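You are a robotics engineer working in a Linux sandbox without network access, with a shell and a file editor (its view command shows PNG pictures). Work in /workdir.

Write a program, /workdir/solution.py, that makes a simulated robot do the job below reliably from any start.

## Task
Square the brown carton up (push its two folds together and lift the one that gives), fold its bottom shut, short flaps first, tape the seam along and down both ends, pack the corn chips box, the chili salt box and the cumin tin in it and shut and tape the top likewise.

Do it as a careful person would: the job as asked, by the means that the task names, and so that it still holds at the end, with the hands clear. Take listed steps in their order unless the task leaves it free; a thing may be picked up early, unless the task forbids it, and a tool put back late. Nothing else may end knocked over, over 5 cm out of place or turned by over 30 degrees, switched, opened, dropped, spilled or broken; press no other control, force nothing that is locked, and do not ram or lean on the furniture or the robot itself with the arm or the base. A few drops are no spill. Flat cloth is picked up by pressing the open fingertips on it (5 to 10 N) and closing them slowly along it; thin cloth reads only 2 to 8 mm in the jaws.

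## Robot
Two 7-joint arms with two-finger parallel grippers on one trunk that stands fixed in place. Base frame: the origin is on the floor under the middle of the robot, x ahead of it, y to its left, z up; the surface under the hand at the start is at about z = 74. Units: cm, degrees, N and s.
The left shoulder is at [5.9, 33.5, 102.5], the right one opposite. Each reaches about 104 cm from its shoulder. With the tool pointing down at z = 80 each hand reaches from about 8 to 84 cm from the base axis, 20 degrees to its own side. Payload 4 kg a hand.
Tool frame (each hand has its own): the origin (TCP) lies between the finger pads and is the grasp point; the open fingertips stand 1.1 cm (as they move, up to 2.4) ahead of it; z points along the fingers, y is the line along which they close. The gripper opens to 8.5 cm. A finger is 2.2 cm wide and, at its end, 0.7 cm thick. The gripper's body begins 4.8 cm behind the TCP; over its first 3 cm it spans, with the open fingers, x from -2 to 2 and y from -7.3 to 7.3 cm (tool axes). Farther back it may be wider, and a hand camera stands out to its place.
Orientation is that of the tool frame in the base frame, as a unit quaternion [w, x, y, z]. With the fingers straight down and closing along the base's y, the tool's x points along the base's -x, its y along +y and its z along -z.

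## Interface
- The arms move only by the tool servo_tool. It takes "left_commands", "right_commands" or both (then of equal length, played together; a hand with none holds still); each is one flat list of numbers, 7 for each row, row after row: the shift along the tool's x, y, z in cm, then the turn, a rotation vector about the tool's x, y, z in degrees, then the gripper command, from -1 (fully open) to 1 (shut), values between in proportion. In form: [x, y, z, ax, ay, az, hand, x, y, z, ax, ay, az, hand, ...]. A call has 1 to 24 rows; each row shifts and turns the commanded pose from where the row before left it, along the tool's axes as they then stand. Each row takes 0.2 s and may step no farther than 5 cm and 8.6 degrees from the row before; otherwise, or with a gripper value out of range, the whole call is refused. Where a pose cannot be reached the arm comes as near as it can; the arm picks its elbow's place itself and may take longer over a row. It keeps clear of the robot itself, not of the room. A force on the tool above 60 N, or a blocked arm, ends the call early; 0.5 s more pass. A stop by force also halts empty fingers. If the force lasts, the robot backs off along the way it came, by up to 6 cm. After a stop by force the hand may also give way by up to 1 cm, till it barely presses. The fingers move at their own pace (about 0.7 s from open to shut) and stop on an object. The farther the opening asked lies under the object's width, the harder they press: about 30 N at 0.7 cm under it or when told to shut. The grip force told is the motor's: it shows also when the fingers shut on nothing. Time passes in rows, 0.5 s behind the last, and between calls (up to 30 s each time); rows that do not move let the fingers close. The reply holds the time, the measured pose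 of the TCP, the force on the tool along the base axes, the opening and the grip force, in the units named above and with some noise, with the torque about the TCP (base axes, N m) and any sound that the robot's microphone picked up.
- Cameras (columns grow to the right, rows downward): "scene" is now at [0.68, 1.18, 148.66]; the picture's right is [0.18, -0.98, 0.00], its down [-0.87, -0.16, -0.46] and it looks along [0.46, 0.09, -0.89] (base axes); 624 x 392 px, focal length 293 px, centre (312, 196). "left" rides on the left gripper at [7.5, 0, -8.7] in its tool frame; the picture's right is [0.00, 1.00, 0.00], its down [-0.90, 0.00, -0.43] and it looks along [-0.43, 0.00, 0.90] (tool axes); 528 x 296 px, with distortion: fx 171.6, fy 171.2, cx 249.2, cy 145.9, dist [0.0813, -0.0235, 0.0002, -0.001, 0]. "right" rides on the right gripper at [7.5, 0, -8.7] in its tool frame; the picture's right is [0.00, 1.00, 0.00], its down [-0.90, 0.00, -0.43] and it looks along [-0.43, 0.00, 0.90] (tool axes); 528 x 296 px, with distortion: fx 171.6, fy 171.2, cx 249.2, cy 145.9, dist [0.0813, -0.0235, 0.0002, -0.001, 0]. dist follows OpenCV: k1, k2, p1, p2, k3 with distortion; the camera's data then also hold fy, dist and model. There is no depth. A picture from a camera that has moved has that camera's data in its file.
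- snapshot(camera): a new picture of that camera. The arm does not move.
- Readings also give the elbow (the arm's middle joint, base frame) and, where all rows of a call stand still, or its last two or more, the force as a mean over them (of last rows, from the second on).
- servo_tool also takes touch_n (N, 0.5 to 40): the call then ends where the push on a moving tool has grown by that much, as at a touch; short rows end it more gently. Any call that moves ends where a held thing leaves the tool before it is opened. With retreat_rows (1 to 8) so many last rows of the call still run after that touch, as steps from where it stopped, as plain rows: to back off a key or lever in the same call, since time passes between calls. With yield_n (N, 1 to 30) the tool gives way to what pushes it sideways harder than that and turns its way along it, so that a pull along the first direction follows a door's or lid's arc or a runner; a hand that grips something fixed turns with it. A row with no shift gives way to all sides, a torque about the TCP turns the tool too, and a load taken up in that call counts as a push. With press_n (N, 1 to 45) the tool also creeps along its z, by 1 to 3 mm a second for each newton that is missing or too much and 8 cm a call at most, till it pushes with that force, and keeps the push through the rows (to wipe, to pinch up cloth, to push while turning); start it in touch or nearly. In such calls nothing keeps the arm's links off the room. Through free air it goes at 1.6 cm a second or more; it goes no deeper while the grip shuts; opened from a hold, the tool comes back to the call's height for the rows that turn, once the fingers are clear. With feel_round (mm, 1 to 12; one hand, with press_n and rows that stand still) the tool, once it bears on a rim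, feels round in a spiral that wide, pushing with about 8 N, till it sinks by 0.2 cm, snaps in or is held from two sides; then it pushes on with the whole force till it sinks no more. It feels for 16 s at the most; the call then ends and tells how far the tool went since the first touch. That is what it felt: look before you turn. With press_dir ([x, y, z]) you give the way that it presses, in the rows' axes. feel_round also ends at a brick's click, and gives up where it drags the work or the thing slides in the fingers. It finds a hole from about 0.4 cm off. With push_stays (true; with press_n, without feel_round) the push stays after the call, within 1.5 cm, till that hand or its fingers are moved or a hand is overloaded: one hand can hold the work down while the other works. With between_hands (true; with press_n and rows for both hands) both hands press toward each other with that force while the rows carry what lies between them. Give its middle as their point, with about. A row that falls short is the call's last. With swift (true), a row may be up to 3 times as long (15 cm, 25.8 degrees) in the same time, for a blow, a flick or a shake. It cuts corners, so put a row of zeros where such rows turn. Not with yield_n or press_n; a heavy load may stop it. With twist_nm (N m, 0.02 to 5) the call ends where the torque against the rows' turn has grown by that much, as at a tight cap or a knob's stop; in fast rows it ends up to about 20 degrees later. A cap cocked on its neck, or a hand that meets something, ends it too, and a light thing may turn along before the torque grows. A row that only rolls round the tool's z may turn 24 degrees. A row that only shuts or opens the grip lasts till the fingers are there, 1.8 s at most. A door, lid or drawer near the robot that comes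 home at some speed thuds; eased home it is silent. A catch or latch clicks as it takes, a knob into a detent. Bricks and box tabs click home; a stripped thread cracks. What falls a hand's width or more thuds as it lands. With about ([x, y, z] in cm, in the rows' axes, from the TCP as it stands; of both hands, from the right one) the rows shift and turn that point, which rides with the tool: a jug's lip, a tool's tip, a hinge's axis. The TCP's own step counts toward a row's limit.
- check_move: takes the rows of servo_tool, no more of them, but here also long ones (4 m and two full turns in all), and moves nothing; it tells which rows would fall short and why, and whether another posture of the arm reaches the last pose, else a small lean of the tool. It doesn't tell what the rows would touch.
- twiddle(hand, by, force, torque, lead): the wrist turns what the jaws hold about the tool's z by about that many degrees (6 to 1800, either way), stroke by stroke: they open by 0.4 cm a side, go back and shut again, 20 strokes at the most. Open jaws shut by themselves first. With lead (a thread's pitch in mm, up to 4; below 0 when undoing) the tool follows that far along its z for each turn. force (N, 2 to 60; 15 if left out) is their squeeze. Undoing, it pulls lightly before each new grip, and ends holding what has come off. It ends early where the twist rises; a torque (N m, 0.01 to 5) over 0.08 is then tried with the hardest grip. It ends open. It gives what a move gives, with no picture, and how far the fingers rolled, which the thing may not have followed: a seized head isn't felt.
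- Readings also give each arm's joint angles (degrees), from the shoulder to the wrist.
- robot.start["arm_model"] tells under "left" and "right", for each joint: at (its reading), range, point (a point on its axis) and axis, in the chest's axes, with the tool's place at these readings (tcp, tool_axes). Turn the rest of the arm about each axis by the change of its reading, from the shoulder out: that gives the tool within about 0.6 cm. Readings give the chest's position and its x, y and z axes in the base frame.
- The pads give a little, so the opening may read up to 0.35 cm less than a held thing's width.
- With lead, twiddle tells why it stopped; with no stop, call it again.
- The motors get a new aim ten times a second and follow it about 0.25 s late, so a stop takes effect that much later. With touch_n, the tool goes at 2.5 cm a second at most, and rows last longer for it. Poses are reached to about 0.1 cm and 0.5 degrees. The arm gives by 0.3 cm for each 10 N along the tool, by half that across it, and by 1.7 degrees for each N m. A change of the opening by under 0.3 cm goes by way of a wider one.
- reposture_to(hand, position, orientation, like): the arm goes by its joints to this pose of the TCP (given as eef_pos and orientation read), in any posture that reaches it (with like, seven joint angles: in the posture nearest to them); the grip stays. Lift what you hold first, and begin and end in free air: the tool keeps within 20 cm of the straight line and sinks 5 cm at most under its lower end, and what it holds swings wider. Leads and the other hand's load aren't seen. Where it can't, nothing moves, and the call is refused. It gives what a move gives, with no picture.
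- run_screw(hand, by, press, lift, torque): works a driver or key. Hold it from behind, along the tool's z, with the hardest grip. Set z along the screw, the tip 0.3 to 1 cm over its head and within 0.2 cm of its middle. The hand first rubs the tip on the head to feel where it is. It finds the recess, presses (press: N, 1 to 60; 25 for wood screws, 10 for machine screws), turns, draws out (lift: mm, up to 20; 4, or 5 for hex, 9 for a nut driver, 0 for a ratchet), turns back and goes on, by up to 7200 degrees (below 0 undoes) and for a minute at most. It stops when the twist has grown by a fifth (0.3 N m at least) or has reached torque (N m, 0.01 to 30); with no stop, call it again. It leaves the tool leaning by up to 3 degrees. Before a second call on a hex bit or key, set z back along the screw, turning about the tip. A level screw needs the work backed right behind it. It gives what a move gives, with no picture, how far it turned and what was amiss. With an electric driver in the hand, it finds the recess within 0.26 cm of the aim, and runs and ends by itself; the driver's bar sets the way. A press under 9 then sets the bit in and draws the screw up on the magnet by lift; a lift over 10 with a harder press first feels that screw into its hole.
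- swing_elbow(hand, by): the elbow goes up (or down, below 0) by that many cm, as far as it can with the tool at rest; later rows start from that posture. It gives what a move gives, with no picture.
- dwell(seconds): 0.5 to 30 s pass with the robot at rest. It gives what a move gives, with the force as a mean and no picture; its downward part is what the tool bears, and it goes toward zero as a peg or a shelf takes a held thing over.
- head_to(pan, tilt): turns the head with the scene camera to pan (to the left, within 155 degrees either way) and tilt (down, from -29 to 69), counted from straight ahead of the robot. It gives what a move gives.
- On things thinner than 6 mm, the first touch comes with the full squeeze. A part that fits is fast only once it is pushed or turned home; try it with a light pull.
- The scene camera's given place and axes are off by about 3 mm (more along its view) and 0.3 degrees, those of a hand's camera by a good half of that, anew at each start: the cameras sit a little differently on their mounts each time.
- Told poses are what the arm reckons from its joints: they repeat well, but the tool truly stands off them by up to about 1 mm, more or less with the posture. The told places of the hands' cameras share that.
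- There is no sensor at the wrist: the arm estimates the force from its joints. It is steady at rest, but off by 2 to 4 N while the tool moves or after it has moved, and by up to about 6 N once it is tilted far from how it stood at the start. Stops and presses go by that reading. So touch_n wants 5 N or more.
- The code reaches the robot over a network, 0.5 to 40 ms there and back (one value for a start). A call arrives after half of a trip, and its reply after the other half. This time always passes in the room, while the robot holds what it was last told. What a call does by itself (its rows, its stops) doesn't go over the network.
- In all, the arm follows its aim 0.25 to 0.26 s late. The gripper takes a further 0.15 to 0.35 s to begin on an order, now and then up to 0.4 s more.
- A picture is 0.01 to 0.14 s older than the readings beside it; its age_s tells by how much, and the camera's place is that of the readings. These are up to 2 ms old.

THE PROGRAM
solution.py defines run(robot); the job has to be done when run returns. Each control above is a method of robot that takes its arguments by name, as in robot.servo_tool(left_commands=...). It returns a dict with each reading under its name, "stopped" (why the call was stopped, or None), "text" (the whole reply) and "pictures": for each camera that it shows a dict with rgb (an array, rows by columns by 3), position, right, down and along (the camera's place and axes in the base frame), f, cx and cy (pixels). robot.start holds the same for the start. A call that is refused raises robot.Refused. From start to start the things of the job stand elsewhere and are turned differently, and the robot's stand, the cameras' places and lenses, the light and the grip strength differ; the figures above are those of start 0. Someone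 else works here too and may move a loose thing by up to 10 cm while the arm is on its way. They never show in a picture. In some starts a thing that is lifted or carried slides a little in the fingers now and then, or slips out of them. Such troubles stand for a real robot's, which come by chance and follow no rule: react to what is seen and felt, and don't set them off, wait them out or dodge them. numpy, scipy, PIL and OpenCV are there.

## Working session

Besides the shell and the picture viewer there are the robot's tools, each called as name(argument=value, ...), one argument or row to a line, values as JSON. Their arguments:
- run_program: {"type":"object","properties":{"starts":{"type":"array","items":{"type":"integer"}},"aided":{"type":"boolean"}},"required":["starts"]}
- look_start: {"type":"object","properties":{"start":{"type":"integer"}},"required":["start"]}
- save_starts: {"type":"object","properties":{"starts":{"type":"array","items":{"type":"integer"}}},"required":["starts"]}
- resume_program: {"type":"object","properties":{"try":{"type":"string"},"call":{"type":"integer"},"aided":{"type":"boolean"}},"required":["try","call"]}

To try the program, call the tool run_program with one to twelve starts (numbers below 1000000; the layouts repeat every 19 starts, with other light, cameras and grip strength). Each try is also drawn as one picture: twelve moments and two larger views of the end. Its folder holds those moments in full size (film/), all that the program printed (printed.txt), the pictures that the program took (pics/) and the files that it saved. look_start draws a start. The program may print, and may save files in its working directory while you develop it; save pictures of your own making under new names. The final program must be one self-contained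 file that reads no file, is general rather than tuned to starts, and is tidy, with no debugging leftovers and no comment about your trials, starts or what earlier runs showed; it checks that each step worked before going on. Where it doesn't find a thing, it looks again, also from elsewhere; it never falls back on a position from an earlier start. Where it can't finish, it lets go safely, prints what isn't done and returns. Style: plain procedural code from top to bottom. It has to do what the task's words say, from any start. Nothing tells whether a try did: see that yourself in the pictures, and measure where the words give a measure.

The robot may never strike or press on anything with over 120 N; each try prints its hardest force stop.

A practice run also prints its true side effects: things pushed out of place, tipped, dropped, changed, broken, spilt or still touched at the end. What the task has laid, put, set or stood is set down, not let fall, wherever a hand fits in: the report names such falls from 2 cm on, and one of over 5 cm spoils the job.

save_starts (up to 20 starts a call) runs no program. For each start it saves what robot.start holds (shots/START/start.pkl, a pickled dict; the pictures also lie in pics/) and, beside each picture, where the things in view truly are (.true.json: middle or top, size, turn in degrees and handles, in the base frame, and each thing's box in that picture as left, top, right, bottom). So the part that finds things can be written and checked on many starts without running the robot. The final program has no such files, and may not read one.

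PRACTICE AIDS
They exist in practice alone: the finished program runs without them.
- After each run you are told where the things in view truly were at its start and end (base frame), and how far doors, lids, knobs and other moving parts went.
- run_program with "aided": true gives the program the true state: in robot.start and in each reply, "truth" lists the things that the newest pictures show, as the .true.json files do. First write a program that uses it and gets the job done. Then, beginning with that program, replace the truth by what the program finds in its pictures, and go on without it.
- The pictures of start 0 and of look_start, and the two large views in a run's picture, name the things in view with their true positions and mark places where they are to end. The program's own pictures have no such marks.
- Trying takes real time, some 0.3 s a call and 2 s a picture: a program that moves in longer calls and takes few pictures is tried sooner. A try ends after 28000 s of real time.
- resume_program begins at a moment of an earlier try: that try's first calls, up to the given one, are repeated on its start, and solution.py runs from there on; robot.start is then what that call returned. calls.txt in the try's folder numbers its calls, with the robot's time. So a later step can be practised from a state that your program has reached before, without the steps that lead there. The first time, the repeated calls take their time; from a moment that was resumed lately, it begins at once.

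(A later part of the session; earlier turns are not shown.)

View /workdir/view/a.png

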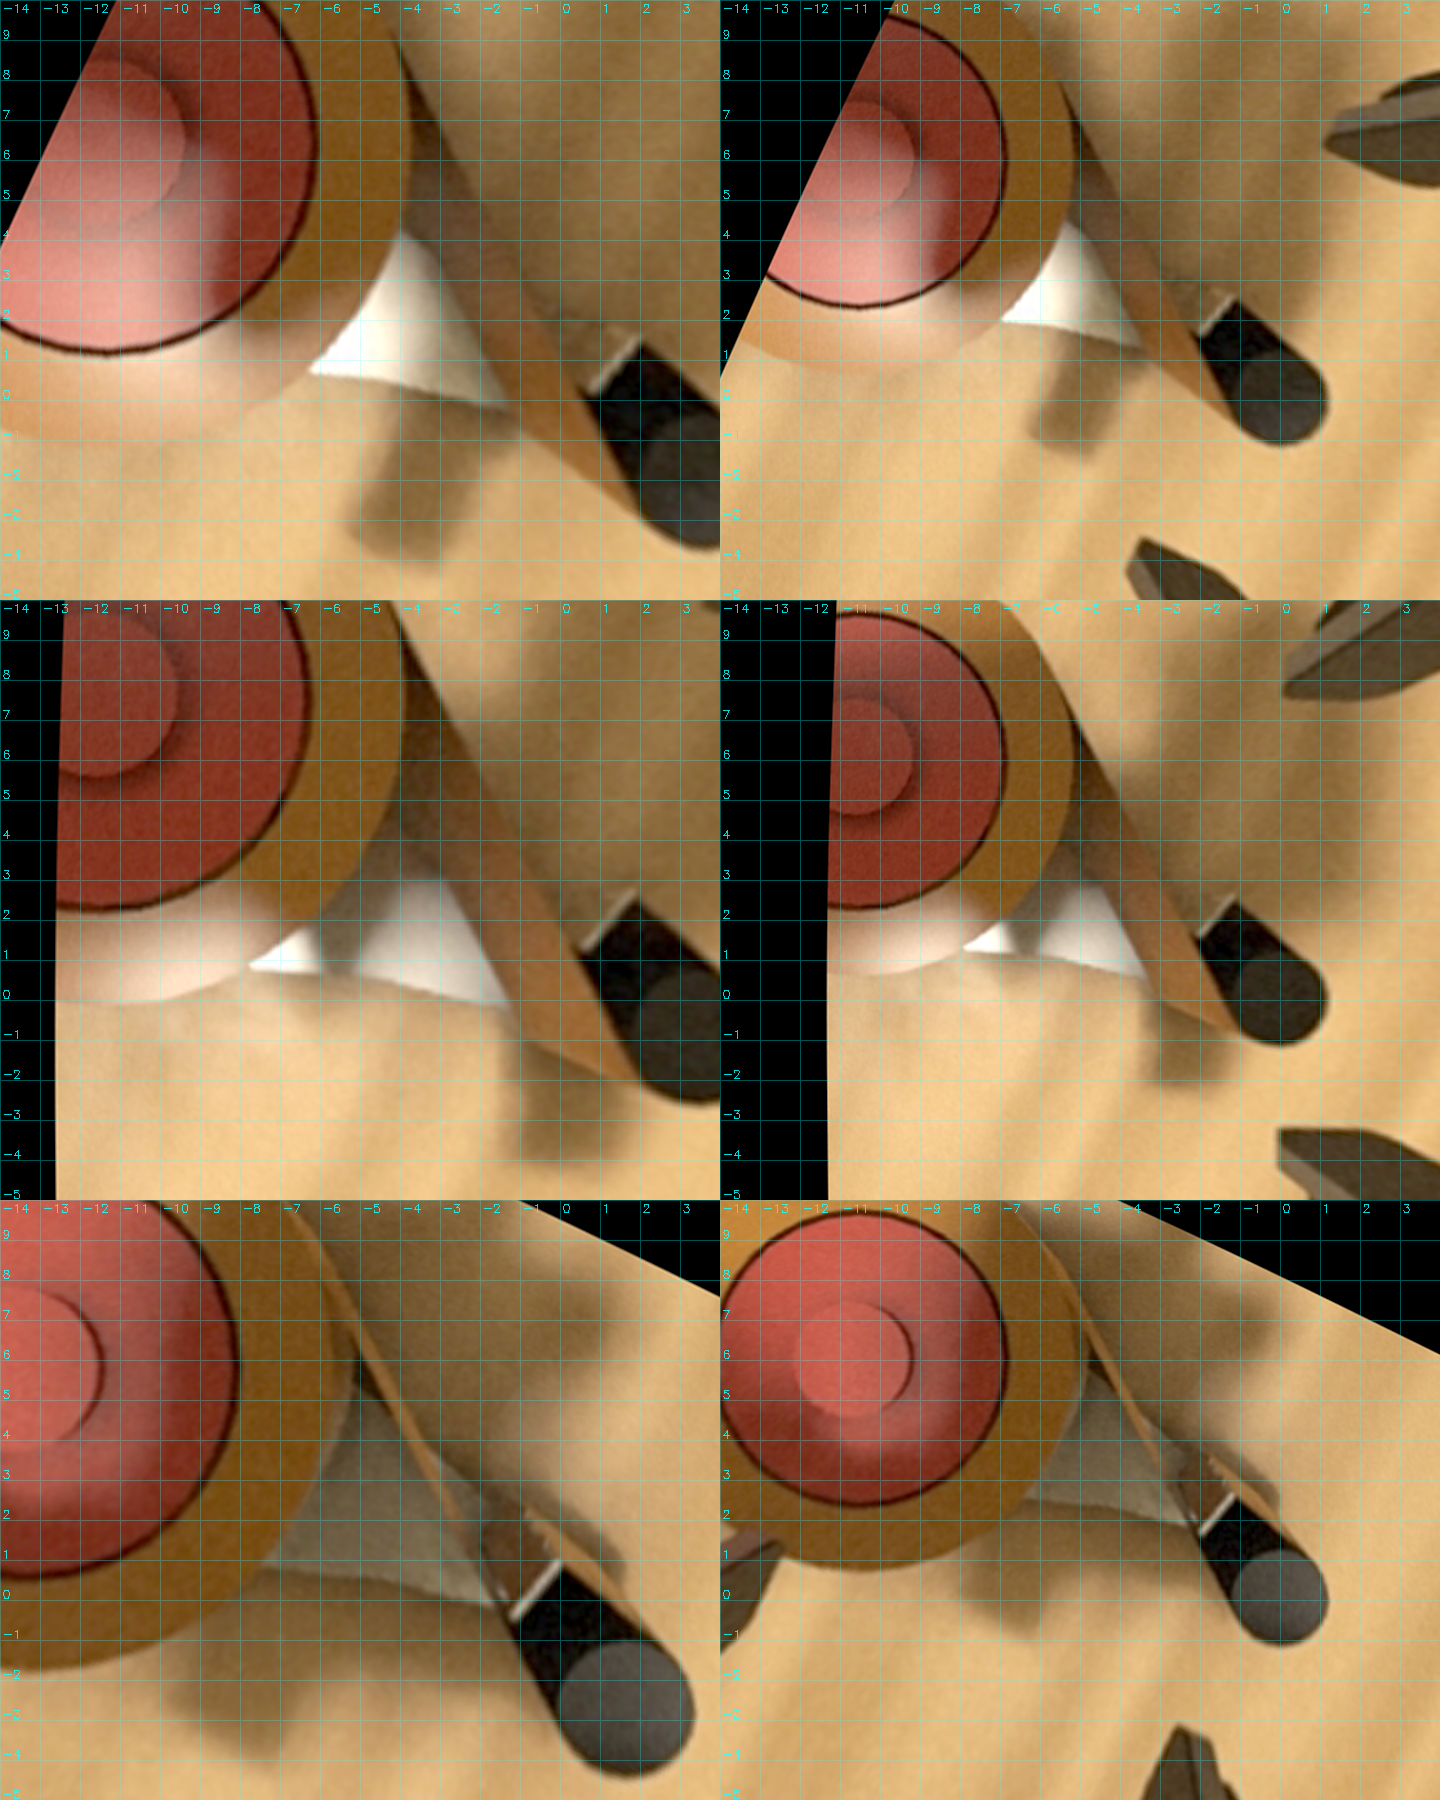

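```bash
cd /workdir && ls && wc -l src/* dev/*.py && cat src/p1_core.py
```

```text
__pycache__
dev
pics
runs
shots
solution.py
src
start0
view
  448 src/p1_core.py
  185 src/p2_moves.py
  117 src/p4_places.py
  185 src/p5_steps.py
   14 dev/a1.py
   10 dev/aided.py
    1 dev/arm.py
   13 dev/e1.py
   24 dev/e10.py
   25 dev/e11.py
   27 dev/e12.py
   25 dev/e13.py
   22 dev/e14.py
   26 dev/e15.py
   22 dev/e16.py
   18 dev/e17.py
   19 dev/e18.py
   20 dev/e19.py
   24 dev/e2.py
   22 dev/e3.py
   30 dev/e4.py
   21 dev/e5.py
   18 dev/e6.py
   36 dev/e7.py
   27 dev/e8.py
   15 dev/e9.py
   20 dev/layouts.py
   82 dev/lib0.py
  155 dev/lib1.py
   17 dev/mont.py
   39 dev/off.py
   21 dev/t.py
   64 dev/truth.py
   41 dev/vis.py
 1833 total
"""Square up a flat carton, tape its bottom, pack three goods and tape its top.

Poses are 4 x 4 matrices, in cm and degrees. A path is a list of (pose, jaw opening).
The carton's frame has its origin on the table under its middle, x along its length, z up.
"""
from types import SimpleNamespace

import cv2
import numpy as np
from scipy.spatial.transform import Rotation

HANDS = ('left', 'right')
SIDE = {'left': -1, 'right': 1}
X, Y, Z = np.eye(3)
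TABLE_Z = 74.0
OPEN = 8.5

S = SimpleNamespace()  # what is known about the robot and the things


class Failed(Exception):
    """A step did not work."""


# ---------------------------------------------------------------- geometry

def sind(angle):
    return np.sin(np.radians(angle))


def cosd(angle):
    return np.cos(np.radians(angle))


def wrap(angle, period=360):
    return (angle + period / 2) % period - period / 2


def unit(v):
    return np.asarray(v, float) / np.linalg.norm(v)


def shift(x, y, z):
    pose = np.eye(4)
    pose[:3, 3] = x, y, z
    return pose


def turn(axis, angle):
    pose = np.eye(4)
    pose[:3, :3] = Rotation.from_rotvec(axis * angle, degrees=True).as_matrix()
    return pose


def on_table(x, y, yaw):
    return shift(x, y, TABLE_Z) @ turn(Z, yaw)


def yaw_of(pose):
    return np.degrees(np.arctan2(pose[1, 0], pose[0, 0]))


def moved(pose, points):
    return np.asarray(points, float) @ pose[:3, :3].T + pose[:3, 3]


def tool_pose(point, target, z, x):
    """The pose with these z and x axes that brings a point of the tool to the target."""
    z = unit(z)
    x = unit(x - z * (x @ z))
    pose = np.eye(4)
    pose[:3, :3] = np.column_stack([x, np.cross(z, x), z])
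    pose[:3, 3] = target - pose[:3, :3] @ point
    return pose


def difference(a, b):
    """The shift and the rotation vector, in the axes of pose a, that lead to pose b."""
    d = np.linalg.inv(a) @ b
    return d[:3, 3], Rotation.from_matrix(d[:3, :3]).as_rotvec(degrees=True)


def apart(a, b):
    """Distance and angle between two poses."""
    return tuple(np.linalg.norm(d) for d in difference(a, b))


def placed(frame, paths):
    return {hand: [(frame @ pose, jaws) for pose, jaws in path] for hand, path in paths.items()}


def both(make, arguments):
    """Paths for both hands, from a function of the hand's side and further arguments."""
    return {hand: [make(SIDE[hand], *a) for a in arguments] for hand in HANDS}


def subdivide(paths, step, angle):
    """Cut the hands' paths into equally many short pieces; a shorter path waits at its end."""
    fine = {hand: [path[0]] for hand, path in paths.items()}
    for i in range(1, max(map(len, paths.values()))):
        ends = {hand: path[min(i, len(path) - 1)] for hand, path in paths.items()}
        legs = {hand: difference(fine[hand][-1][0], ends[hand][0]) for hand in paths}
        need = max(max(np.linalg.norm(d) / step, np.linalg.norm(r) / angle) for d, r in legs.values())
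        count = max(1, int(np.ceil(need - 1e-6)))
        for hand, (d, r) in legs.items():
            start = fine[hand][-1][0]
            fine[hand] += [(start @ shift(*d * k / count) @ turn(r, k / count), ends[hand][1])
                           for k in range(1, count + 1)]
    return fine


# ---------------------------------------------------------------- the arms' shape and reach

def tip_z(jaws):
    """How far the fingertips stand ahead of the grasp point."""
    return np.interp(jaws, [0, 2, 4, 6, 8.5], [2.4, 2.35, 2.15, 1.8, 1.1])


def read_arm(hand, start):
    model = start['arm_model'][hand]
    chest = shift(*start['chest position'])
    chest[:3, :3] = np.transpose(start['chest axes'])
    points = moved(chest, model['point'])
    axes = np.array([unit(chest[:3, :3] @ axis) for axis in model['axis']])
    twists = np.zeros((7, 4, 4))
    twists[:, :3, :3] = np.cross(np.eye(3), axes[:, None])
    twists[:, :3, 3] = np.cross(points, axes)
    tool_axes = np.array(model['tool_axes'])
    low, high = np.transpose(model['range'])
    return SimpleNamespace(at=np.array(model['at']), low=low, high=high, points=points, axes=axes, twists=twists,
                           tool=chest @ tool_pose(np.zeros(3), model['tcp'], tool_axes[2], tool_axes[0]))


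def forward(hand, q):
    """Tool poses, joint points and joint axes for an array of postures."""
    arm = S.arm[hand]
    a = np.radians(q - arm.at)[..., None, None]
    links = np.eye(4) + np.sin(a) * arm.twists + (1 - np.cos(a)) * (arm.twists @ arm.twists)
    for i in range(1, 7):
        links[..., i, :, :] = links[..., i - 1, :, :] @ links[..., i, :, :]
    points = (links[..., :3, :3] @ arm.points[..., None])[..., 0] + links[..., :3, 3]
    axes = (links[..., :3, :3] @ arm.axes[..., None])[..., 0]
    return links[..., 6, :, :] @ arm.tool, points, axes


def step_toward(hand, q, target):
    """The least joint motion toward a pose, as the servo makes it, and the error before it."""
    tool, points, axes = forward(hand, q)
    twist = np.cross(tool[:, :3, :3], target[:3, :3], axis=-2).sum(-1) / 2
    error = np.hstack([target[:3, 3] - tool[:, :3, 3], 20 * twist])
    jacobian = np.concatenate([np.cross(axes, tool[:, None, :3, 3] - points), 20 * axes], -1)
    normal = jacobian.transpose(0, 2, 1) @ jacobian + 0.3 * np.eye(6)
    change = (jacobian @ np.linalg.solve(normal, error[..., None]))[..., 0]
    change /= np.maximum(1, np.abs(change).max(-1, keepdims=True) / 0.6)
    return q + np.degrees(change), np.abs(tool - target).max((1, 2))


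def joint_margin(hand, q):
    return np.minimum(q - S.arm[hand].low, S.arm[hand].high - q).min(-1)


def postures(hand, pose):
    """Many different sets of joint angles that bring the tool to a pose."""
    q = np.random.default_rng(0).uniform(S.arm[hand].low, S.arm[hand].high, (240, 7))
    for _ in range(22):
        q, error = step_toward(hand, q, pose)
    q = wrap(q)
    return q[(error < 0.02) & (joint_margin(hand, q) > 2)]


def hand_balls(jaws):
    """Balls (x, y, z, radius) that fill the gripper, its camera and the wrist."""
    finger = [(0, jaws / 2, tip_z(jaws) - 1, 1.0), (0, jaws / 2 + 0.6, tip_z(jaws) - 3, 1.3),
              (0, 2.0 + 0.42 * jaws, tip_z(jaws) - 5.6, 1.9), (0, 4.4 + 0.13 * jaws, -7, 2.0),
              (5.7, 2.4, -15.7, 3.0)]
    body = [(0, 0, -8, 3.2), (0, 0, -12, 4.0), (-3.8, 0, -10, 2.4), (8.2, 0, -9.7, 2.4),
            (0, 0, -18, 4.5), (0, 0, -24, 5.0)]
    return np.array(finger + [(x, -y, z, r) for x, y, z, r in finger] + body)


def arm_balls(hand, q, jaws):
    """Balls that fill the arm, the hand and its load, for postures [time, choice, joint]."""
    tool, points, _ = forward(hand, q)
    local = np.array([np.vstack([hand_balls(w), S.load[hand]]) for w in jaws])[:, None]
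    ends = local[..., :3] @ tool[..., :3, :3].swapaxes(-1, -2) + tool[..., None, :3, 3]
    shares = np.array([[1, 0, 0], [1, 0, 0], [.7, .3, 0], [.45, .55, 0], [.22, .78, 0], [0, 1, 0],
                       [0, .75, .25], [0, .5, .5], [0, .25, .75], [0, 0, 1]])
    links = shares @ points[..., [1, 3, 5], :]
    links[..., 0, 2] -= 13
    return np.concatenate([links, ends], -2), np.r_[6.5, 7, 6.5, 6.5, 6.5, 7.5, 6.5, 6, 5.5, 6, local[0, 0, :, 3]]


def ball_gap(a, radii_a, b, radii_b):
    square = (a * a).sum(-1)[..., :, None] + (b * b).sum(-1)[..., None, :] - 2 * a @ b.swapaxes(-1, -2)
    return (np.sqrt(np.maximum(square, 0)) - radii_a[:, None] - radii_b).min((-1, -2))


def obstacles(skip):
    """Boxes (pose, half size) for the robot's trunk, the bounds of the work space and the things."""
    boxes = [(shift(-2, 0, 80), (8, 8, 80)), (shift(0, 153, 100), (200, 100, 100)),
             (shift(200, 0, 100), (100, 200, 100)), (shift(-122, 0, 100), (100, 200, 100))]
    for name, pose in S.where.items():
        if name not in skip:
            boxes += [(pose @ shift(*np.add(low, high) / 2), np.subtract(high, low) / 2)
                      for low, high in S.shape[name]]
    return boxes


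def box_gap(balls, radii, skip):
    gap = np.inf
    for pose, half in obstacles(skip):
        outside = np.maximum(np.abs((balls - pose[:3, 3]) @ pose[:3, :3]) - half, 0)
        gap = np.minimum(gap, (np.sqrt(np.einsum('...i,...i', outside, outside)) - radii).min(-1))
    return gap


def free_room(balls, radii, skip=()):
    """How far an arm's balls stay from the table, the obstacles and the arm's own upper part."""
    return np.min([(balls[..., 2] - radii).min(-1) - TABLE_Z + 0.6, box_gap(balls, radii, skip),
                   ball_gap(balls[..., :6, :], radii[:6], balls[..., 10:, :], radii[10:])], axis=0)


def other(hand):
    return HANDS[1 - HANDS.index(hand)]


def resting_balls(hand):
    return arm_balls(hand, joints(hand)[None, None], [S.goal[hand][1]])


def follow(hand, path, q, skip):
    """Follow a fine path from each start posture; the best dozen that get through, with their marks."""
    track = [q]
    for pose, _ in path[1:]:
        q, error = step_toward(hand, step_toward(hand, track[-1], pose)[0], pose)
        good = (error < 0.3) & (joint_margin(hand, q) > 1) & (np.abs(q - track[-1]).max(-1) < 25)
        track = [t[good] for t in track + [q]]
    track = np.array(track)
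    if track.size == 0:
        return None
    balls, radii = arm_balls(hand, track, [jaws for _, jaws in path])
    room = free_room(balls, radii, skip).min(0)
    elbow = free_room(balls[..., :11, :], radii[:11], skip).min(0)
    mark = (np.minimum(joint_margin(hand, track).min(0), 20) / 10 + np.minimum(room, 2) / 2
            + np.minimum(elbow, 6) / 6 - np.abs(track[0] - joints(hand)).max(-1) / 300)
    best = [i for i in np.argsort(-mark) if room[i] > 0][:12]
    return SimpleNamespace(q=track[0, best], mark=mark[best], balls=balls[:, best], radii=radii) if best else None


def plan(paths, skip=(), fixed=()):
    """The best start postures for the hands' paths and their mark, or None. Fixed hands keep theirs."""
    fine = subdivide(paths, 3.0, 7.0)
    found = {}
    for hand, path in fine.items():
        found[hand] = follow(hand, path, joints(hand)[None] if hand in fixed else postures(hand, path[0][0]), skip)
        if not found[hand]:
            return None
    if len(found) == 1:
        (hand, best), = found.items()
        return SimpleNamespace(q={hand: best.q[0]}, mark=best.mark[0], paths=paths)
    left, right = found['left'], found['right']
    gap = np.array([ball_gap(left.balls[:, [i]], left.radii, right.balls, right.radii).min(0)
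                    for i in range(len(left.q))])
    mark = np.where(gap > 0, np.minimum(left.mark[:, None], right.mark) + (left.mark[:, None] + right.mark) / 20
                    + np.minimum(gap, 4) / 4, -np.inf)
    i, j = np.unravel_index(mark.argmax(), mark.shape)
    if gap[i, j] <= 0:
        return None
    return SimpleNamespace(q={'left': left.q[i], 'right': right.q[j]}, mark=mark[i, j], paths=paths)


def best_plan(options, skip=(), enough=4.0):
    """The best plan for one of several alternative paths, with that alternative's key, or None."""
    best = None
    for key, paths in options.items():
        found = plan(paths, skip)
        if found and (best is None or found.mark > best.mark):
            best, found.key = found, key
            if best.mark >= enough:
                break
    return best


def route(hand, goal, jaws):
    """Postures that lead from the present one to the goal clear of everything, or None."""
    start, arm, rest = joints(hand), S.arm[hand], resting_balls(other(hand))
    shares = np.linspace(0, 1, 21)[:, None, None]

    def room(q):
        balls, radii = arm_balls(hand, q, [jaws] * len(q))
        return np.minimum(free_room(balls, radii), ball_gap(balls, radii, *rest) - 1.5)

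    def clear(a, b):
        q = a + shares * (b - a)
        wanted = np.minimum(5, np.minimum(first + np.abs(q - start).max(-1) / 10,
                                          last + np.abs(q - goal).max(-1) / 10) - 0.7)
        return (room(q) > wanted).all(0)

    first, last = room(np.array([[start, goal]]))[0]
    if last < -1.5:
        return None
    if clear(start[None], goal[None])[0]:
        return [goal]
    reached, leading = [], []
    for spread in (15, 25, 40, 40, 60, 60, 90):
        via = start + S.random.uniform(-0.1, 1.1, (120, 1)) * (goal - start) + S.random.normal(0, spread, (120, 7))
        via = np.clip(via, arm.low + 6, arm.high - 6)
        via = via[room(via[None])[0] > 5]
        if len(via):
            reached += list(via[clear(start[None], via)])
            leading += list(via[clear(via, goal[None])])
        pairs = sorted(((a, b) for a in reached[:60] for b in leading[:60]),
                       key=lambda ab: np.abs(np.diff([start, *ab, goal], axis=0)).max(-1).sum())[:150]
        if pairs:
            good = clear(*np.transpose(pairs, (1, 0, 2)))
            if good.any():
                return [*pairs[good.argmax()], goal]
    return None


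# ---------------------------------------------------------------- moving

def pose_of(hand):
    w, x, y, z = S.last[hand + '_orientation']
    pose = shift(*S.last[hand + '_eef_pos'])
    pose[:3, :3] = Rotation.from_quat([x, y, z, w]).as_matrix()
    return pose


def joints(hand):
    return np.array(S.last[hand + '_joint angles'], float)


def force(hand):
    return np.array(S.last[hand + '_force'], float)


def width(hand):
    return S.last[hand + '_grip_width']


def wait(seconds):
    S.last = S.robot.dwell(seconds=seconds)


def play(rows):
    """Send up to 24 fine steps for both hands."""
    commands = {}
    for hand, path in rows.items():
        numbers = []
        for pose, jaws in path:
            numbers += [*np.concatenate(difference(S.aim[hand], pose)), np.clip(1 - 2 * jaws / OPEN, -1, 1)]
            S.aim[hand] = pose
        commands[hand + '_commands'] = [float(n) for n in numbers]
    S.last = S.robot.servo_tool(**commands)
    S.heard += [line for line in S.last['text'].split('\n') if line.startswith('heard')]


def go(paths, step=3.0, rest=0):
    """Move along the paths, at most `step` cm a row, and stand still for `rest` rows."""
    paths = {hand: list(paths.get(hand, [S.goal[hand]])) for hand in HANDS}
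    S.goal = {hand: path[-1] for hand, path in paths.items()}
    for _ in range(12):
        fine = subdivide({hand: [(S.aim[hand], 0)] + path for hand, path in paths.items()}, step, min(7, 1 + 3 * step))
        fine = {hand: path[1:] + path[-1:] * rest for hand, path in fine.items()}
        for first in range(0, len(fine['left']), 24):
            play({hand: path[first:first + 24] for hand, path in fine.items()})
            if S.last['stopped'] or 'out of reach' in S.last['text']:
                break
        else:
            return
        S.aim = {hand: pose_of(hand) for hand in HANDS}
        if 'left the tool' not in (S.last['stopped'] or ''):
            break
        off = [sum(apart(S.aim[hand], pose)[0] for hand, (pose, _) in zip(HANDS, row))
               for row in zip(*(fine[hand][first:first + 24] for hand in HANDS))]
        paths = {hand: path[first + int(np.argmin(off)):] for hand, path in fine.items()}
    S.goal = {hand: (S.aim[hand], S.goal[hand][1]) for hand in HANDS}
    raise Failed(S.last['stopped'] or 'a pose is out of reach')


def reposture(hand, pose, q):
    x, y, z, w = Rotation.from_matrix(pose[:3, :3]).as_quat().tolist()
    S.last = S.robot.reposture_to(hand=hand, position=pose[:3, 3].tolist(), orientation=[w, x, y, z], like=q.tolist())
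    if S.last['stopped']:
        S.aim = {h: pose_of(h) for h in HANDS}
        S.goal[hand] = (S.aim[hand], S.goal[hand][1])
        raise Failed(S.last['stopped'])
    S.aim[hand] = pose
    S.goal[hand] = (pose, S.goal[hand][1])


def travel(hand, q, pose, jaws):
    """Bring an arm through free air to a posture and its pose; tells whether there was a way."""
    for _ in range(5):
        stations = route(hand, q, S.goal[hand][1])
        if stations is None:
            return False
        steps, start = [], joints(hand)
        for station in stations:
            count = int(np.ceil(np.abs(station - start).max() / 35))
            steps += [start + (station - start) * k / count for k in range(1, count + 1)]
            start = station
        try:
            for posture in steps[:-1]:
                reposture(hand, forward(hand, posture)[0], posture)
            reposture(hand, pose, q)
        except S.robot.Refused:
            continue
        if jaws != S.goal[hand][1]:
            go({hand: [(pose, jaws)]}, rest=3)
        return True
    return False


def park(hand):
    """Lift a hand to its own side, where it hides nothing and is in nobody's way."""
    options = [{hand: [(tool_pose(np.zeros(3), (x, -SIDE[hand] * y - 8, z), -Z, turn(Z, yaw)[:3, 0]), S.goal[hand][1])]}
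               for x, y, z in ((36, 40, 106), (40, 36, 114)) for yaw in (0, 90, 180, 270)]
    plans = sorted(filter(None, map(plan, options)), key=lambda p: -p.mark)
    if not any(travel(hand, p.q[hand], *p.paths[hand][0]) for p in plans):
        raise Failed(f'the {hand} arm finds no way to its side')


def take_up(chosen):
    """Bring the arms to the start of planned paths, moving one aside if it bars the other's way."""
    waiting = list(chosen.q)
    for attempt in range(4):
        count = len(waiting)
        waiting = [hand for hand in waiting if not travel(hand, chosen.q[hand], *chosen.paths[hand][0])]
        if not waiting:
            return
        if len(waiting) == count:
            aside = other(waiting[0])
            park(aside)
            if aside in chosen.q and aside not in waiting:
                waiting.append(aside)
    raise Failed('the arms find no way to their places')


def begin(robot):
    S.robot, S.last = robot, robot.start
    S.arm = {hand: read_arm(hand, robot.start) for hand in HANDS}
    S.aim = {hand: pose_of(hand) for hand in HANDS}
    S.goal = {hand: (S.aim[hand], OPEN) for hand in HANDS}
    S.load = {hand: np.zeros((0, 4)) for hand in HANDS}
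    S.where, S.shape, S.heard = {}, {}, []
    S.random = np.random.default_rng(1)
```

```bash
cd /workdir && cat src/p2_moves.py src/p4_places.py
```

```text
# ---------------------------------------------------------------- the things' sizes

END, WALL, FLAP = 11.2, 7.65, 7.6      # from the carton's middle to its end walls and long walls; a flap's length
MIDDLE = {'lying': 7.85, 'bottom': 12.6, 'top': 5.3}   # height of the walls' middle, by the side that is up
CARTON = {'flat': [((-11.2, -12.7, 0), (26.2, 12.7, 1.4))],
          'lying': [((-11.4, -12.7, 0), (11.4, 12.7, 15.7))],
          'bottom': [((-11.4, -7.9, 0), (11.4, 7.9, 25.3))],
          'top': [((-11.4, -7.9, 0), (11.4, 7.9, 18)), ((-11.4, -14.5, 10), (11.4, 14.5, 17))]}
GOODS = {'chili salt box': (8, 4.8, 3.6), 'cumin tin': (5.2, 5.2, 3.8), 'corn chips box': (12, 5.5, 4)}
SHAPES = {'carton': CARTON['flat'],
          'tape gun': [((-1.9, -4.5, 0), (8.9, 6.3, 5.8)), ((8, -6.3, 0), (15.4, 1, 5.8)),
                       ((-15.4, -3, 0), (0, -0.6, 4.5))],
          'leaflet': [((-21, -9.7 + 4.5 * k, 0), (21, 9.7, 9 + 9 * k)) for k in range(3)],
          **{name: [((-a / 2, -b / 2, 0), (a / 2, b / 2, h))] for name, (a, b, h) in GOODS.items()}}
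ROLLER = shift(14.15, -5.05, 2.9)      # the tape gun's roller, in the frame of the lying gun
GUN_BALLS = np.array([(-10.6, 5.9, 0, 5.6), (-1, 0, 0, 1.5), (-4, 1, 1.5, 2), (-4, 1, -1.5, 2),
                      (-23, 3.2, 0, 2), (-28, 3.2, 0, 2)])


# ---------------------------------------------------------------- hand poses, in the frame of the thing worked on

def raised(waypoint, height):
    return shift(0, 0, height) @ waypoint[0], waypoint[1]


def paired(rows):
    """Paths for both hands, from rows of (left waypoint, right waypoint)."""
    return dict(zip(HANDS, map(list, zip(*rows))))


def part(paths, first, last=None):
    return {hand: path[first:last] for hand, path in paths.items()}


def on_flat(side, height):
    """Fingertips on the flat carton, left and right of its middle."""
    return tool_pose((0, 0, tip_z(4)), (7.5 + 10 * side, 0, height), -Z * cosd(6) - side * X * sind(6), side * X), 4.0


def at_left_fold(along, lean):
    """Both fingertips on the table, against the left fold."""
    return tool_pose((-1.1, 0, tip_z(OPEN)), (along - 11, 0, 0.15 + 2.2 * sind(lean)),
                     X * sind(lean) - Z * cosd(lean), -X), OPEN


def hook(along, height, facing, lean=14):
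    """The inside of one fingertip at a spot, with the other finger to the left of it."""
    return tool_pose((0, facing * OPEN / 2, tip_z(OPEN)), (along, 0, height),
                     -Z * cosd(lean) - X * sind(lean), facing * Y), OPEN


def folds_squeezed(facing, angle, squeeze, slide=0, lean=4):
    """The hands at both folds, with the right one lifted by an angle about the bottom wall's right crease."""
    drop = np.clip((angle - 8) / 25, 0, 1.3)
    return (at_left_fold(slide + squeeze, lean),
            hook(11 + slide + 15 * cosd(angle) - squeeze, 0.5 + 15 * sind(angle) - drop, facing))


def corner_hooked(facing, angle, slide, lift=0):
    """One fingertip on top of the opened carton, the other round its upper right crease."""
    return hook(10.8 + slide + 15 * cosd(angle), 15 * sind(angle) - 1.4 + lift, facing)


def opening_paths(facing):
    """Squeeze the folds, lift the right one, bend the carton past square and let it come back."""
    left, right = folds_squeezed(facing, 0, -1.5)
    away = raised(at_left_fold(1, 15), 14)
    rows = [(raised(left, 7), raised(right, 7)), (left, right)]
    rows += [folds_squeezed(facing, *a) for a in (
        (0, 0.7), (4, 0.7), (4, 2.2), (10, 2.0), (15, 1.4), (20, 0.9), (30, 0.5), (40, 0, 0, 8), (50, 0, 2, 12),
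        (60, 0, 6, 18), (70, 0, 10, 25), (80, 0, 13, 32), (90, 0, 14, 36), (98, 0, 14, 36))]
    rows += [(left, corner_hooked(facing, 100, 14)) for left in (rows[-1][0], raised(at_left_fold(11, 36), 1), away)]
    rows += [(away, corner_hooked(facing, angle, 13)) for angle in (108, 116, 124, 131)]
    rows += [(away, corner_hooked(facing, angle, 13, lift))
             for angle, lift in ((120, 0.2), (110, 0.2), (100, 0.4), (90, 1.1), (78, 1.1))]
    return paired(rows + [(away, hook(28, 19, facing, 3))])


def dragging_paths(start, end, depth=0.0):
    """Press on the flat carton with both hands and slide it to another place."""
    step, twist = difference(start, end)

    def press(side, share, height):
        pose, jaws = on_flat(side, height)
        return start @ shift(*step * share) @ turn(twist, share) @ pose, jaws

    return both(press, [(0, 8), (0, 2)] + [(k / 4, 1 - depth) for k in range(5)] + [(1, 8)])


def at_end_wall(side, roll, cone, gap, jaws):
    """Both fingertips on an end wall, from the carton's axis; the wrist stands off that axis toward `roll`."""
    up = moved(turn(X, roll), Z)
    camera = 1 if cone < 50 else -1
    return tool_pose((1.1 * camera, 0, tip_z(jaws)), side * (END + 0.2 + gap) * X,
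                     -side * X * cosd(cone) - up * sind(cone), camera * up), jaws


def carry_paths(start, end, before, after, angle, roll, cone):
    """Squeeze the carton's ends, lift it, roll it by an angle about its length and set it down at `end`."""
    step, twist = difference(start, end)
    offset = moved(turn(X, -angle), Z) * (3.0 if angle == 0 else 1.6 * (after == 'top'))
    jaws = 4.0 if angle else 6.0

    def hold(side, share, lift, gap, rise=0):
        height = MIDDLE[before] * cosd(angle * share) + MIDDLE[after] * abs(sind(angle * share)) + lift
        middle = start @ shift(*step * share + height * Z) @ turn(twist, share) @ turn(X, angle * share)
        return raised((middle @ shift(*offset) @ at_end_wall(side, roll, cone, gap, jaws)[0], jaws), rise)

    rise = 6 if angle else 11
    return both(hold, [(0, 0, 2.5, rise), (0, 0, 1.5), (0, 0, -0.6)] + [(k / 6, 1.2, -0.6) for k in range(7)]
                + [(1, 0, -0.6), (1, 0, 1.5), (1, 0, 2.5, rise)])


def at_flap(out, crease, angle, gap, radius, lean, jaws, face=1):
    """Both fingertips on a flap's outer (face 1) or inner (-1) side; at angle 0 the flap stands upright."""
    normal = face * (out * cosd(angle) + Z * sind(angle))
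    spot = crease + radius * (Z * cosd(angle) - out * sind(angle)) + (0.2 + gap) * normal
    z, x = -Z * cosd(lean) - out * sind(lean), out * cosd(lean) - Z * sind(lean)
    return tool_pose((0, 0, tip_z(jaws)), spot + 1.1 * abs(x @ normal) * normal, z, x), jaws


def short_flap_paths(up):
    """Bend both short flaps in, well past level, so that they stay level."""
    def push(side, angle, gap=0, rise=0):
        lean = np.interp(angle, (10, 60), (2, 9))
        return raised(at_flap(side * X, side * END * X + (MIDDLE[up] + 4.7) * Z, angle, gap, 6, lean, 5), rise)

    return both(push, [(0, 2.5, 5), (0, 2.5)] + [(a,) for a in np.linspace(0, 152, 11)]
                + [(a,) for a in np.linspace(135, 70, 5)] + [(70, 0, 9)])


def long_flap_paths(up, spread):
    """Press both long flaps shut, from where they stand spread by an angle."""
    def push(side, angle, gap=0, rise=0):
        lean = np.interp(angle, (10, 70), (2, 22))
        return raised(at_flap(side * Y, side * WALL * Y + (MIDDLE[up] + 5.1) * Z, angle, gap, 5.5, lean, 8), rise)

    out = 3 + spread / 10
    return both(push, [(-spread, out, 7 + spread / 10), (-spread, out)] + [(a,) for a in np.linspace(-spread, 96, 10)]
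                + [(a,) for a in (75, 55, 35)] + [(35, 0, 8)])


def spreading_paths():
    """Bend both long flaps of the top outward, to let a hand in."""
    def push(side, angle, gap=0, rise=0):
        return raised(at_flap(side * Y, side * WALL * Y + (MIDDLE['top'] + 5.1) * Z, angle, gap, 6, 12, 8, -1), rise)

    return both(push, [(0, 1.3, 7), (0, 1.3)] + [(a,) for a in np.linspace(0, -100, 8)] + [(-70,), (-45,), (-45, 0, 8)])


def gun_grip(slant):
    """The tool's pose on the gun's handle, in the roller's frame."""
    return tool_pose(np.zeros(3), (-19, 3.25, 0.3), X * sind(slant) - Z * cosd(slant), X)


def roller_at(along, height, tilt):
    """The roller's frame over the seam; at tilt 0 the gun hangs straight down from its handle."""
    return tool_pose(np.zeros(3), (along, 0, height), Y, X * sind(tilt) - Z * cosd(tilt))


def on_lid(along, height, lean):
    """The open fingertips on both long flaps, astride the seam."""
    out = X * cosd(35) - Y * sind(35)
    return tool_pose((1.1 * np.sign(lean), 0, tip_z(OPEN)), (along, 0, height),
                     -Z * cosd(lean) - out * sind(lean), out), OPEN


def taping_paths(up, grip):
    """An outline of the taping: the left hand holds the flaps ahead of the gun, then behind it."""
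    lid = MIDDLE[up] + 5.3
    ahead, behind = on_lid(6, lid, 15), on_lid(-6, lid, -10)

    def gun(along, height, tilt):
        return roller_at(along, lid + height, tilt) @ grip, 0.0

    def aside(waypoint):
        return shift(0, -16, 8) @ waypoint[0], OPEN

    return paired([(raised(ahead, 9), gun(-16, 4, -12)), (ahead, gun(-14.5, -5, -12)), (ahead, gun(-12, -5, -12)),
                   (ahead, gun(-12, 1.5, -12)), (ahead, gun(-5, 0.6, -12)), (raised(ahead, 4), gun(-5, 0.6, -12)),
                   (aside(ahead), gun(-5, 0.6, -12)), (aside(behind), gun(8, 0.6, -38)),
                   (raised(behind, 4), gun(8, 0.6, -38)), (behind, gun(8, 0.6, -38)), (behind, gun(12, 0.6, -38)),
                   (behind, gun(12, -5, -38)), (behind, gun(15, -5, -38)), (raised(behind, 6), gun(17, 3, -38))])


# ---------------------------------------------------------------- choosing where to work

def outline(low, high):
    """Points round a rectangle, a little above the table."""
    xs, ys = np.linspace(low[0], high[0], 13), np.linspace(low[1], high[1], 9)
    return np.array([(x, y, 3) for x in xs for y in ys if x in xs[[0, -1]] or y in ys[[0, -1]]])


def spare(frame, points, skip='carton'):
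    """How far points of a frame stay from the other things."""
    return box_gap(moved(frame, points), 0, [skip])


def inside_table(frame, points):
    normal, offset = S.edge
    return (moved(frame, points) @ normal - offset).min()


def flat_places():
    """Places for the flat carton where the hands fit beside its folds, the nearest first."""
    start = S.where['carton']
    rim = outline(*CARTON['flat'][0])
    beside = np.array([(-14, y, 3) for y in (-5, 0, 5)] + [(x, y, 4) for x in (28, 31) for y in (-2, 2)])
    least = min(1.0, spare(start, rim) - 0.2)
    places = []
    for dx in range(-18, 13, 3):
        for dy in range(-12, 13, 2):
            for angle in range(-30, 31, 6):
                frame = shift(dx, dy, 0) @ start @ shift(7.5, 0, 0) @ turn(Z, angle) @ shift(-7.5, 0, 0)
                room = min(spare(frame, beside), spare(frame, rim))
                if room > 1 and inside_table(frame, [(-11, -9, 0), (26, -9, 0)]) > 0:
                    cost = np.hypot(dx, dy) + abs(angle) / 5 + abs(wrap(yaw_of(frame) + 92)) / 4 - 4 * min(room, 3)
                    places.append((cost, frame))
    for _, frame in sorted(places, key=lambda place: place[0]):
        step, twist = difference(start, frame)
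        if all(spare(start @ shift(*step * k / 4) @ turn(twist, k / 4), rim) > least for k in (1, 2, 3)):
            yield frame


def opening_options(frame):
    return {facing: placed(frame, opening_paths(facing)) for facing in (-1, 1)}


def rolling_options(frame, before, after, angle):
    return {(roll, cone): carry_paths(frame, frame, before, after, angle, -np.sign(angle) * roll, cone)
            for cone in (28, 38) for roll in (55, 35, 20, 70)}


def sliding_options(start, end, up):
    return {(roll, cone): carry_paths(start, end, up, up, 0, roll, cone) for cone in (80, 86) for roll in (0, -15, 15)}


def grid(xs, ys, yaws, wanted):
    """Frames on the table, the most like the wanted (x, y, yaw) first."""
    places = sorted(((x, y, yaw) for x in xs for y in ys for yaw in yaws),
                    key=lambda place: np.linalg.norm(np.subtract(place, wanted) * (1, 0.7, 0.4)))
    return [on_table(*place) for place in places]


def first_good(frames, marks, wanted, most):
    """The first frame whose marks all reach the wanted one; failing that, the best of the first few."""
    best, best_mark = None, 0
    for frame, _ in zip(frames, range(most)):
        mark = np.inf
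        for found in marks(frame):
            mark = min(mark, found.mark if found else 0)
            if mark <= best_mark:
                break
        if mark > best_mark:
            best, best_mark = frame, mark
        if best_mark >= wanted:
            break
    return best


def choose_sealing_place():
    """Where both arms can fold, pack and tape."""
    def marks(frame):
        for up in ('bottom', 'top'):
            yield with_gun(plan, placed(frame, taping_paths(up, gun_grip(44))), ['carton', 'tape gun'])
            yield plan(placed(frame, short_flap_paths(up)), ['carton'])
            yield plan(placed(frame, long_flap_paths(up, 60 * (up == 'top'))), ['carton'])
            yield best_plan(sliding_options(frame, frame, up), ['carton'], 3.2)

    frames = [frame for frame in grid(range(32, 60, 2), range(-30, 9, 3), range(-155, -114, 5), (41, -13, -130))
              if inside_table(frame, outline((-11.4, -2), (11.4, 2))) > 0
              and spare(frame, outline((-15, -12), (15, 12))) > 1]
    return first_good(frames, marks, 3.2, 60)


def choose_rolling_place(start, rolls, sealing):
    """Where both arms can make these rolls, on the carton's way from its start to the sealing place."""
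    def marks(frame):
        for roll in reversed(rolls):
            yield best_plan(rolling_options(frame, *roll), ['carton'], 3.2)
        if frame is not start:
            yield best_plan(sliding_options(start, frame, rolls[0][0]), ['carton'], 3.2)
        yield best_plan(sliding_options(frame, sealing, rolls[-1][1]), ['carton'], 3.2)

    frames = [frame for frame in [start] + grid(range(36, 68, 3), range(-30, 4, 3), range(-102, -70, 6), (43, -19, -95))
              if inside_table(frame, outline((-11.4, -8), (11.4, 8))) > 0
              and spare(frame, outline((-16, -14), (16, 14))) > 1]
    return first_good(frames, marks, 3.0, 30)


def with_gun(function, *arguments):
    """Call a planning function as if the right hand held the tape gun."""
    load, S.load['right'] = S.load['right'], gun_balls(gun_grip(44))
    result = function(*arguments)
    S.load['right'] = load
    return result


def gun_balls(grip):
    return np.column_stack([moved(np.linalg.inv(grip), GUN_BALLS[:, :3]), GUN_BALLS[:, 3]])
```

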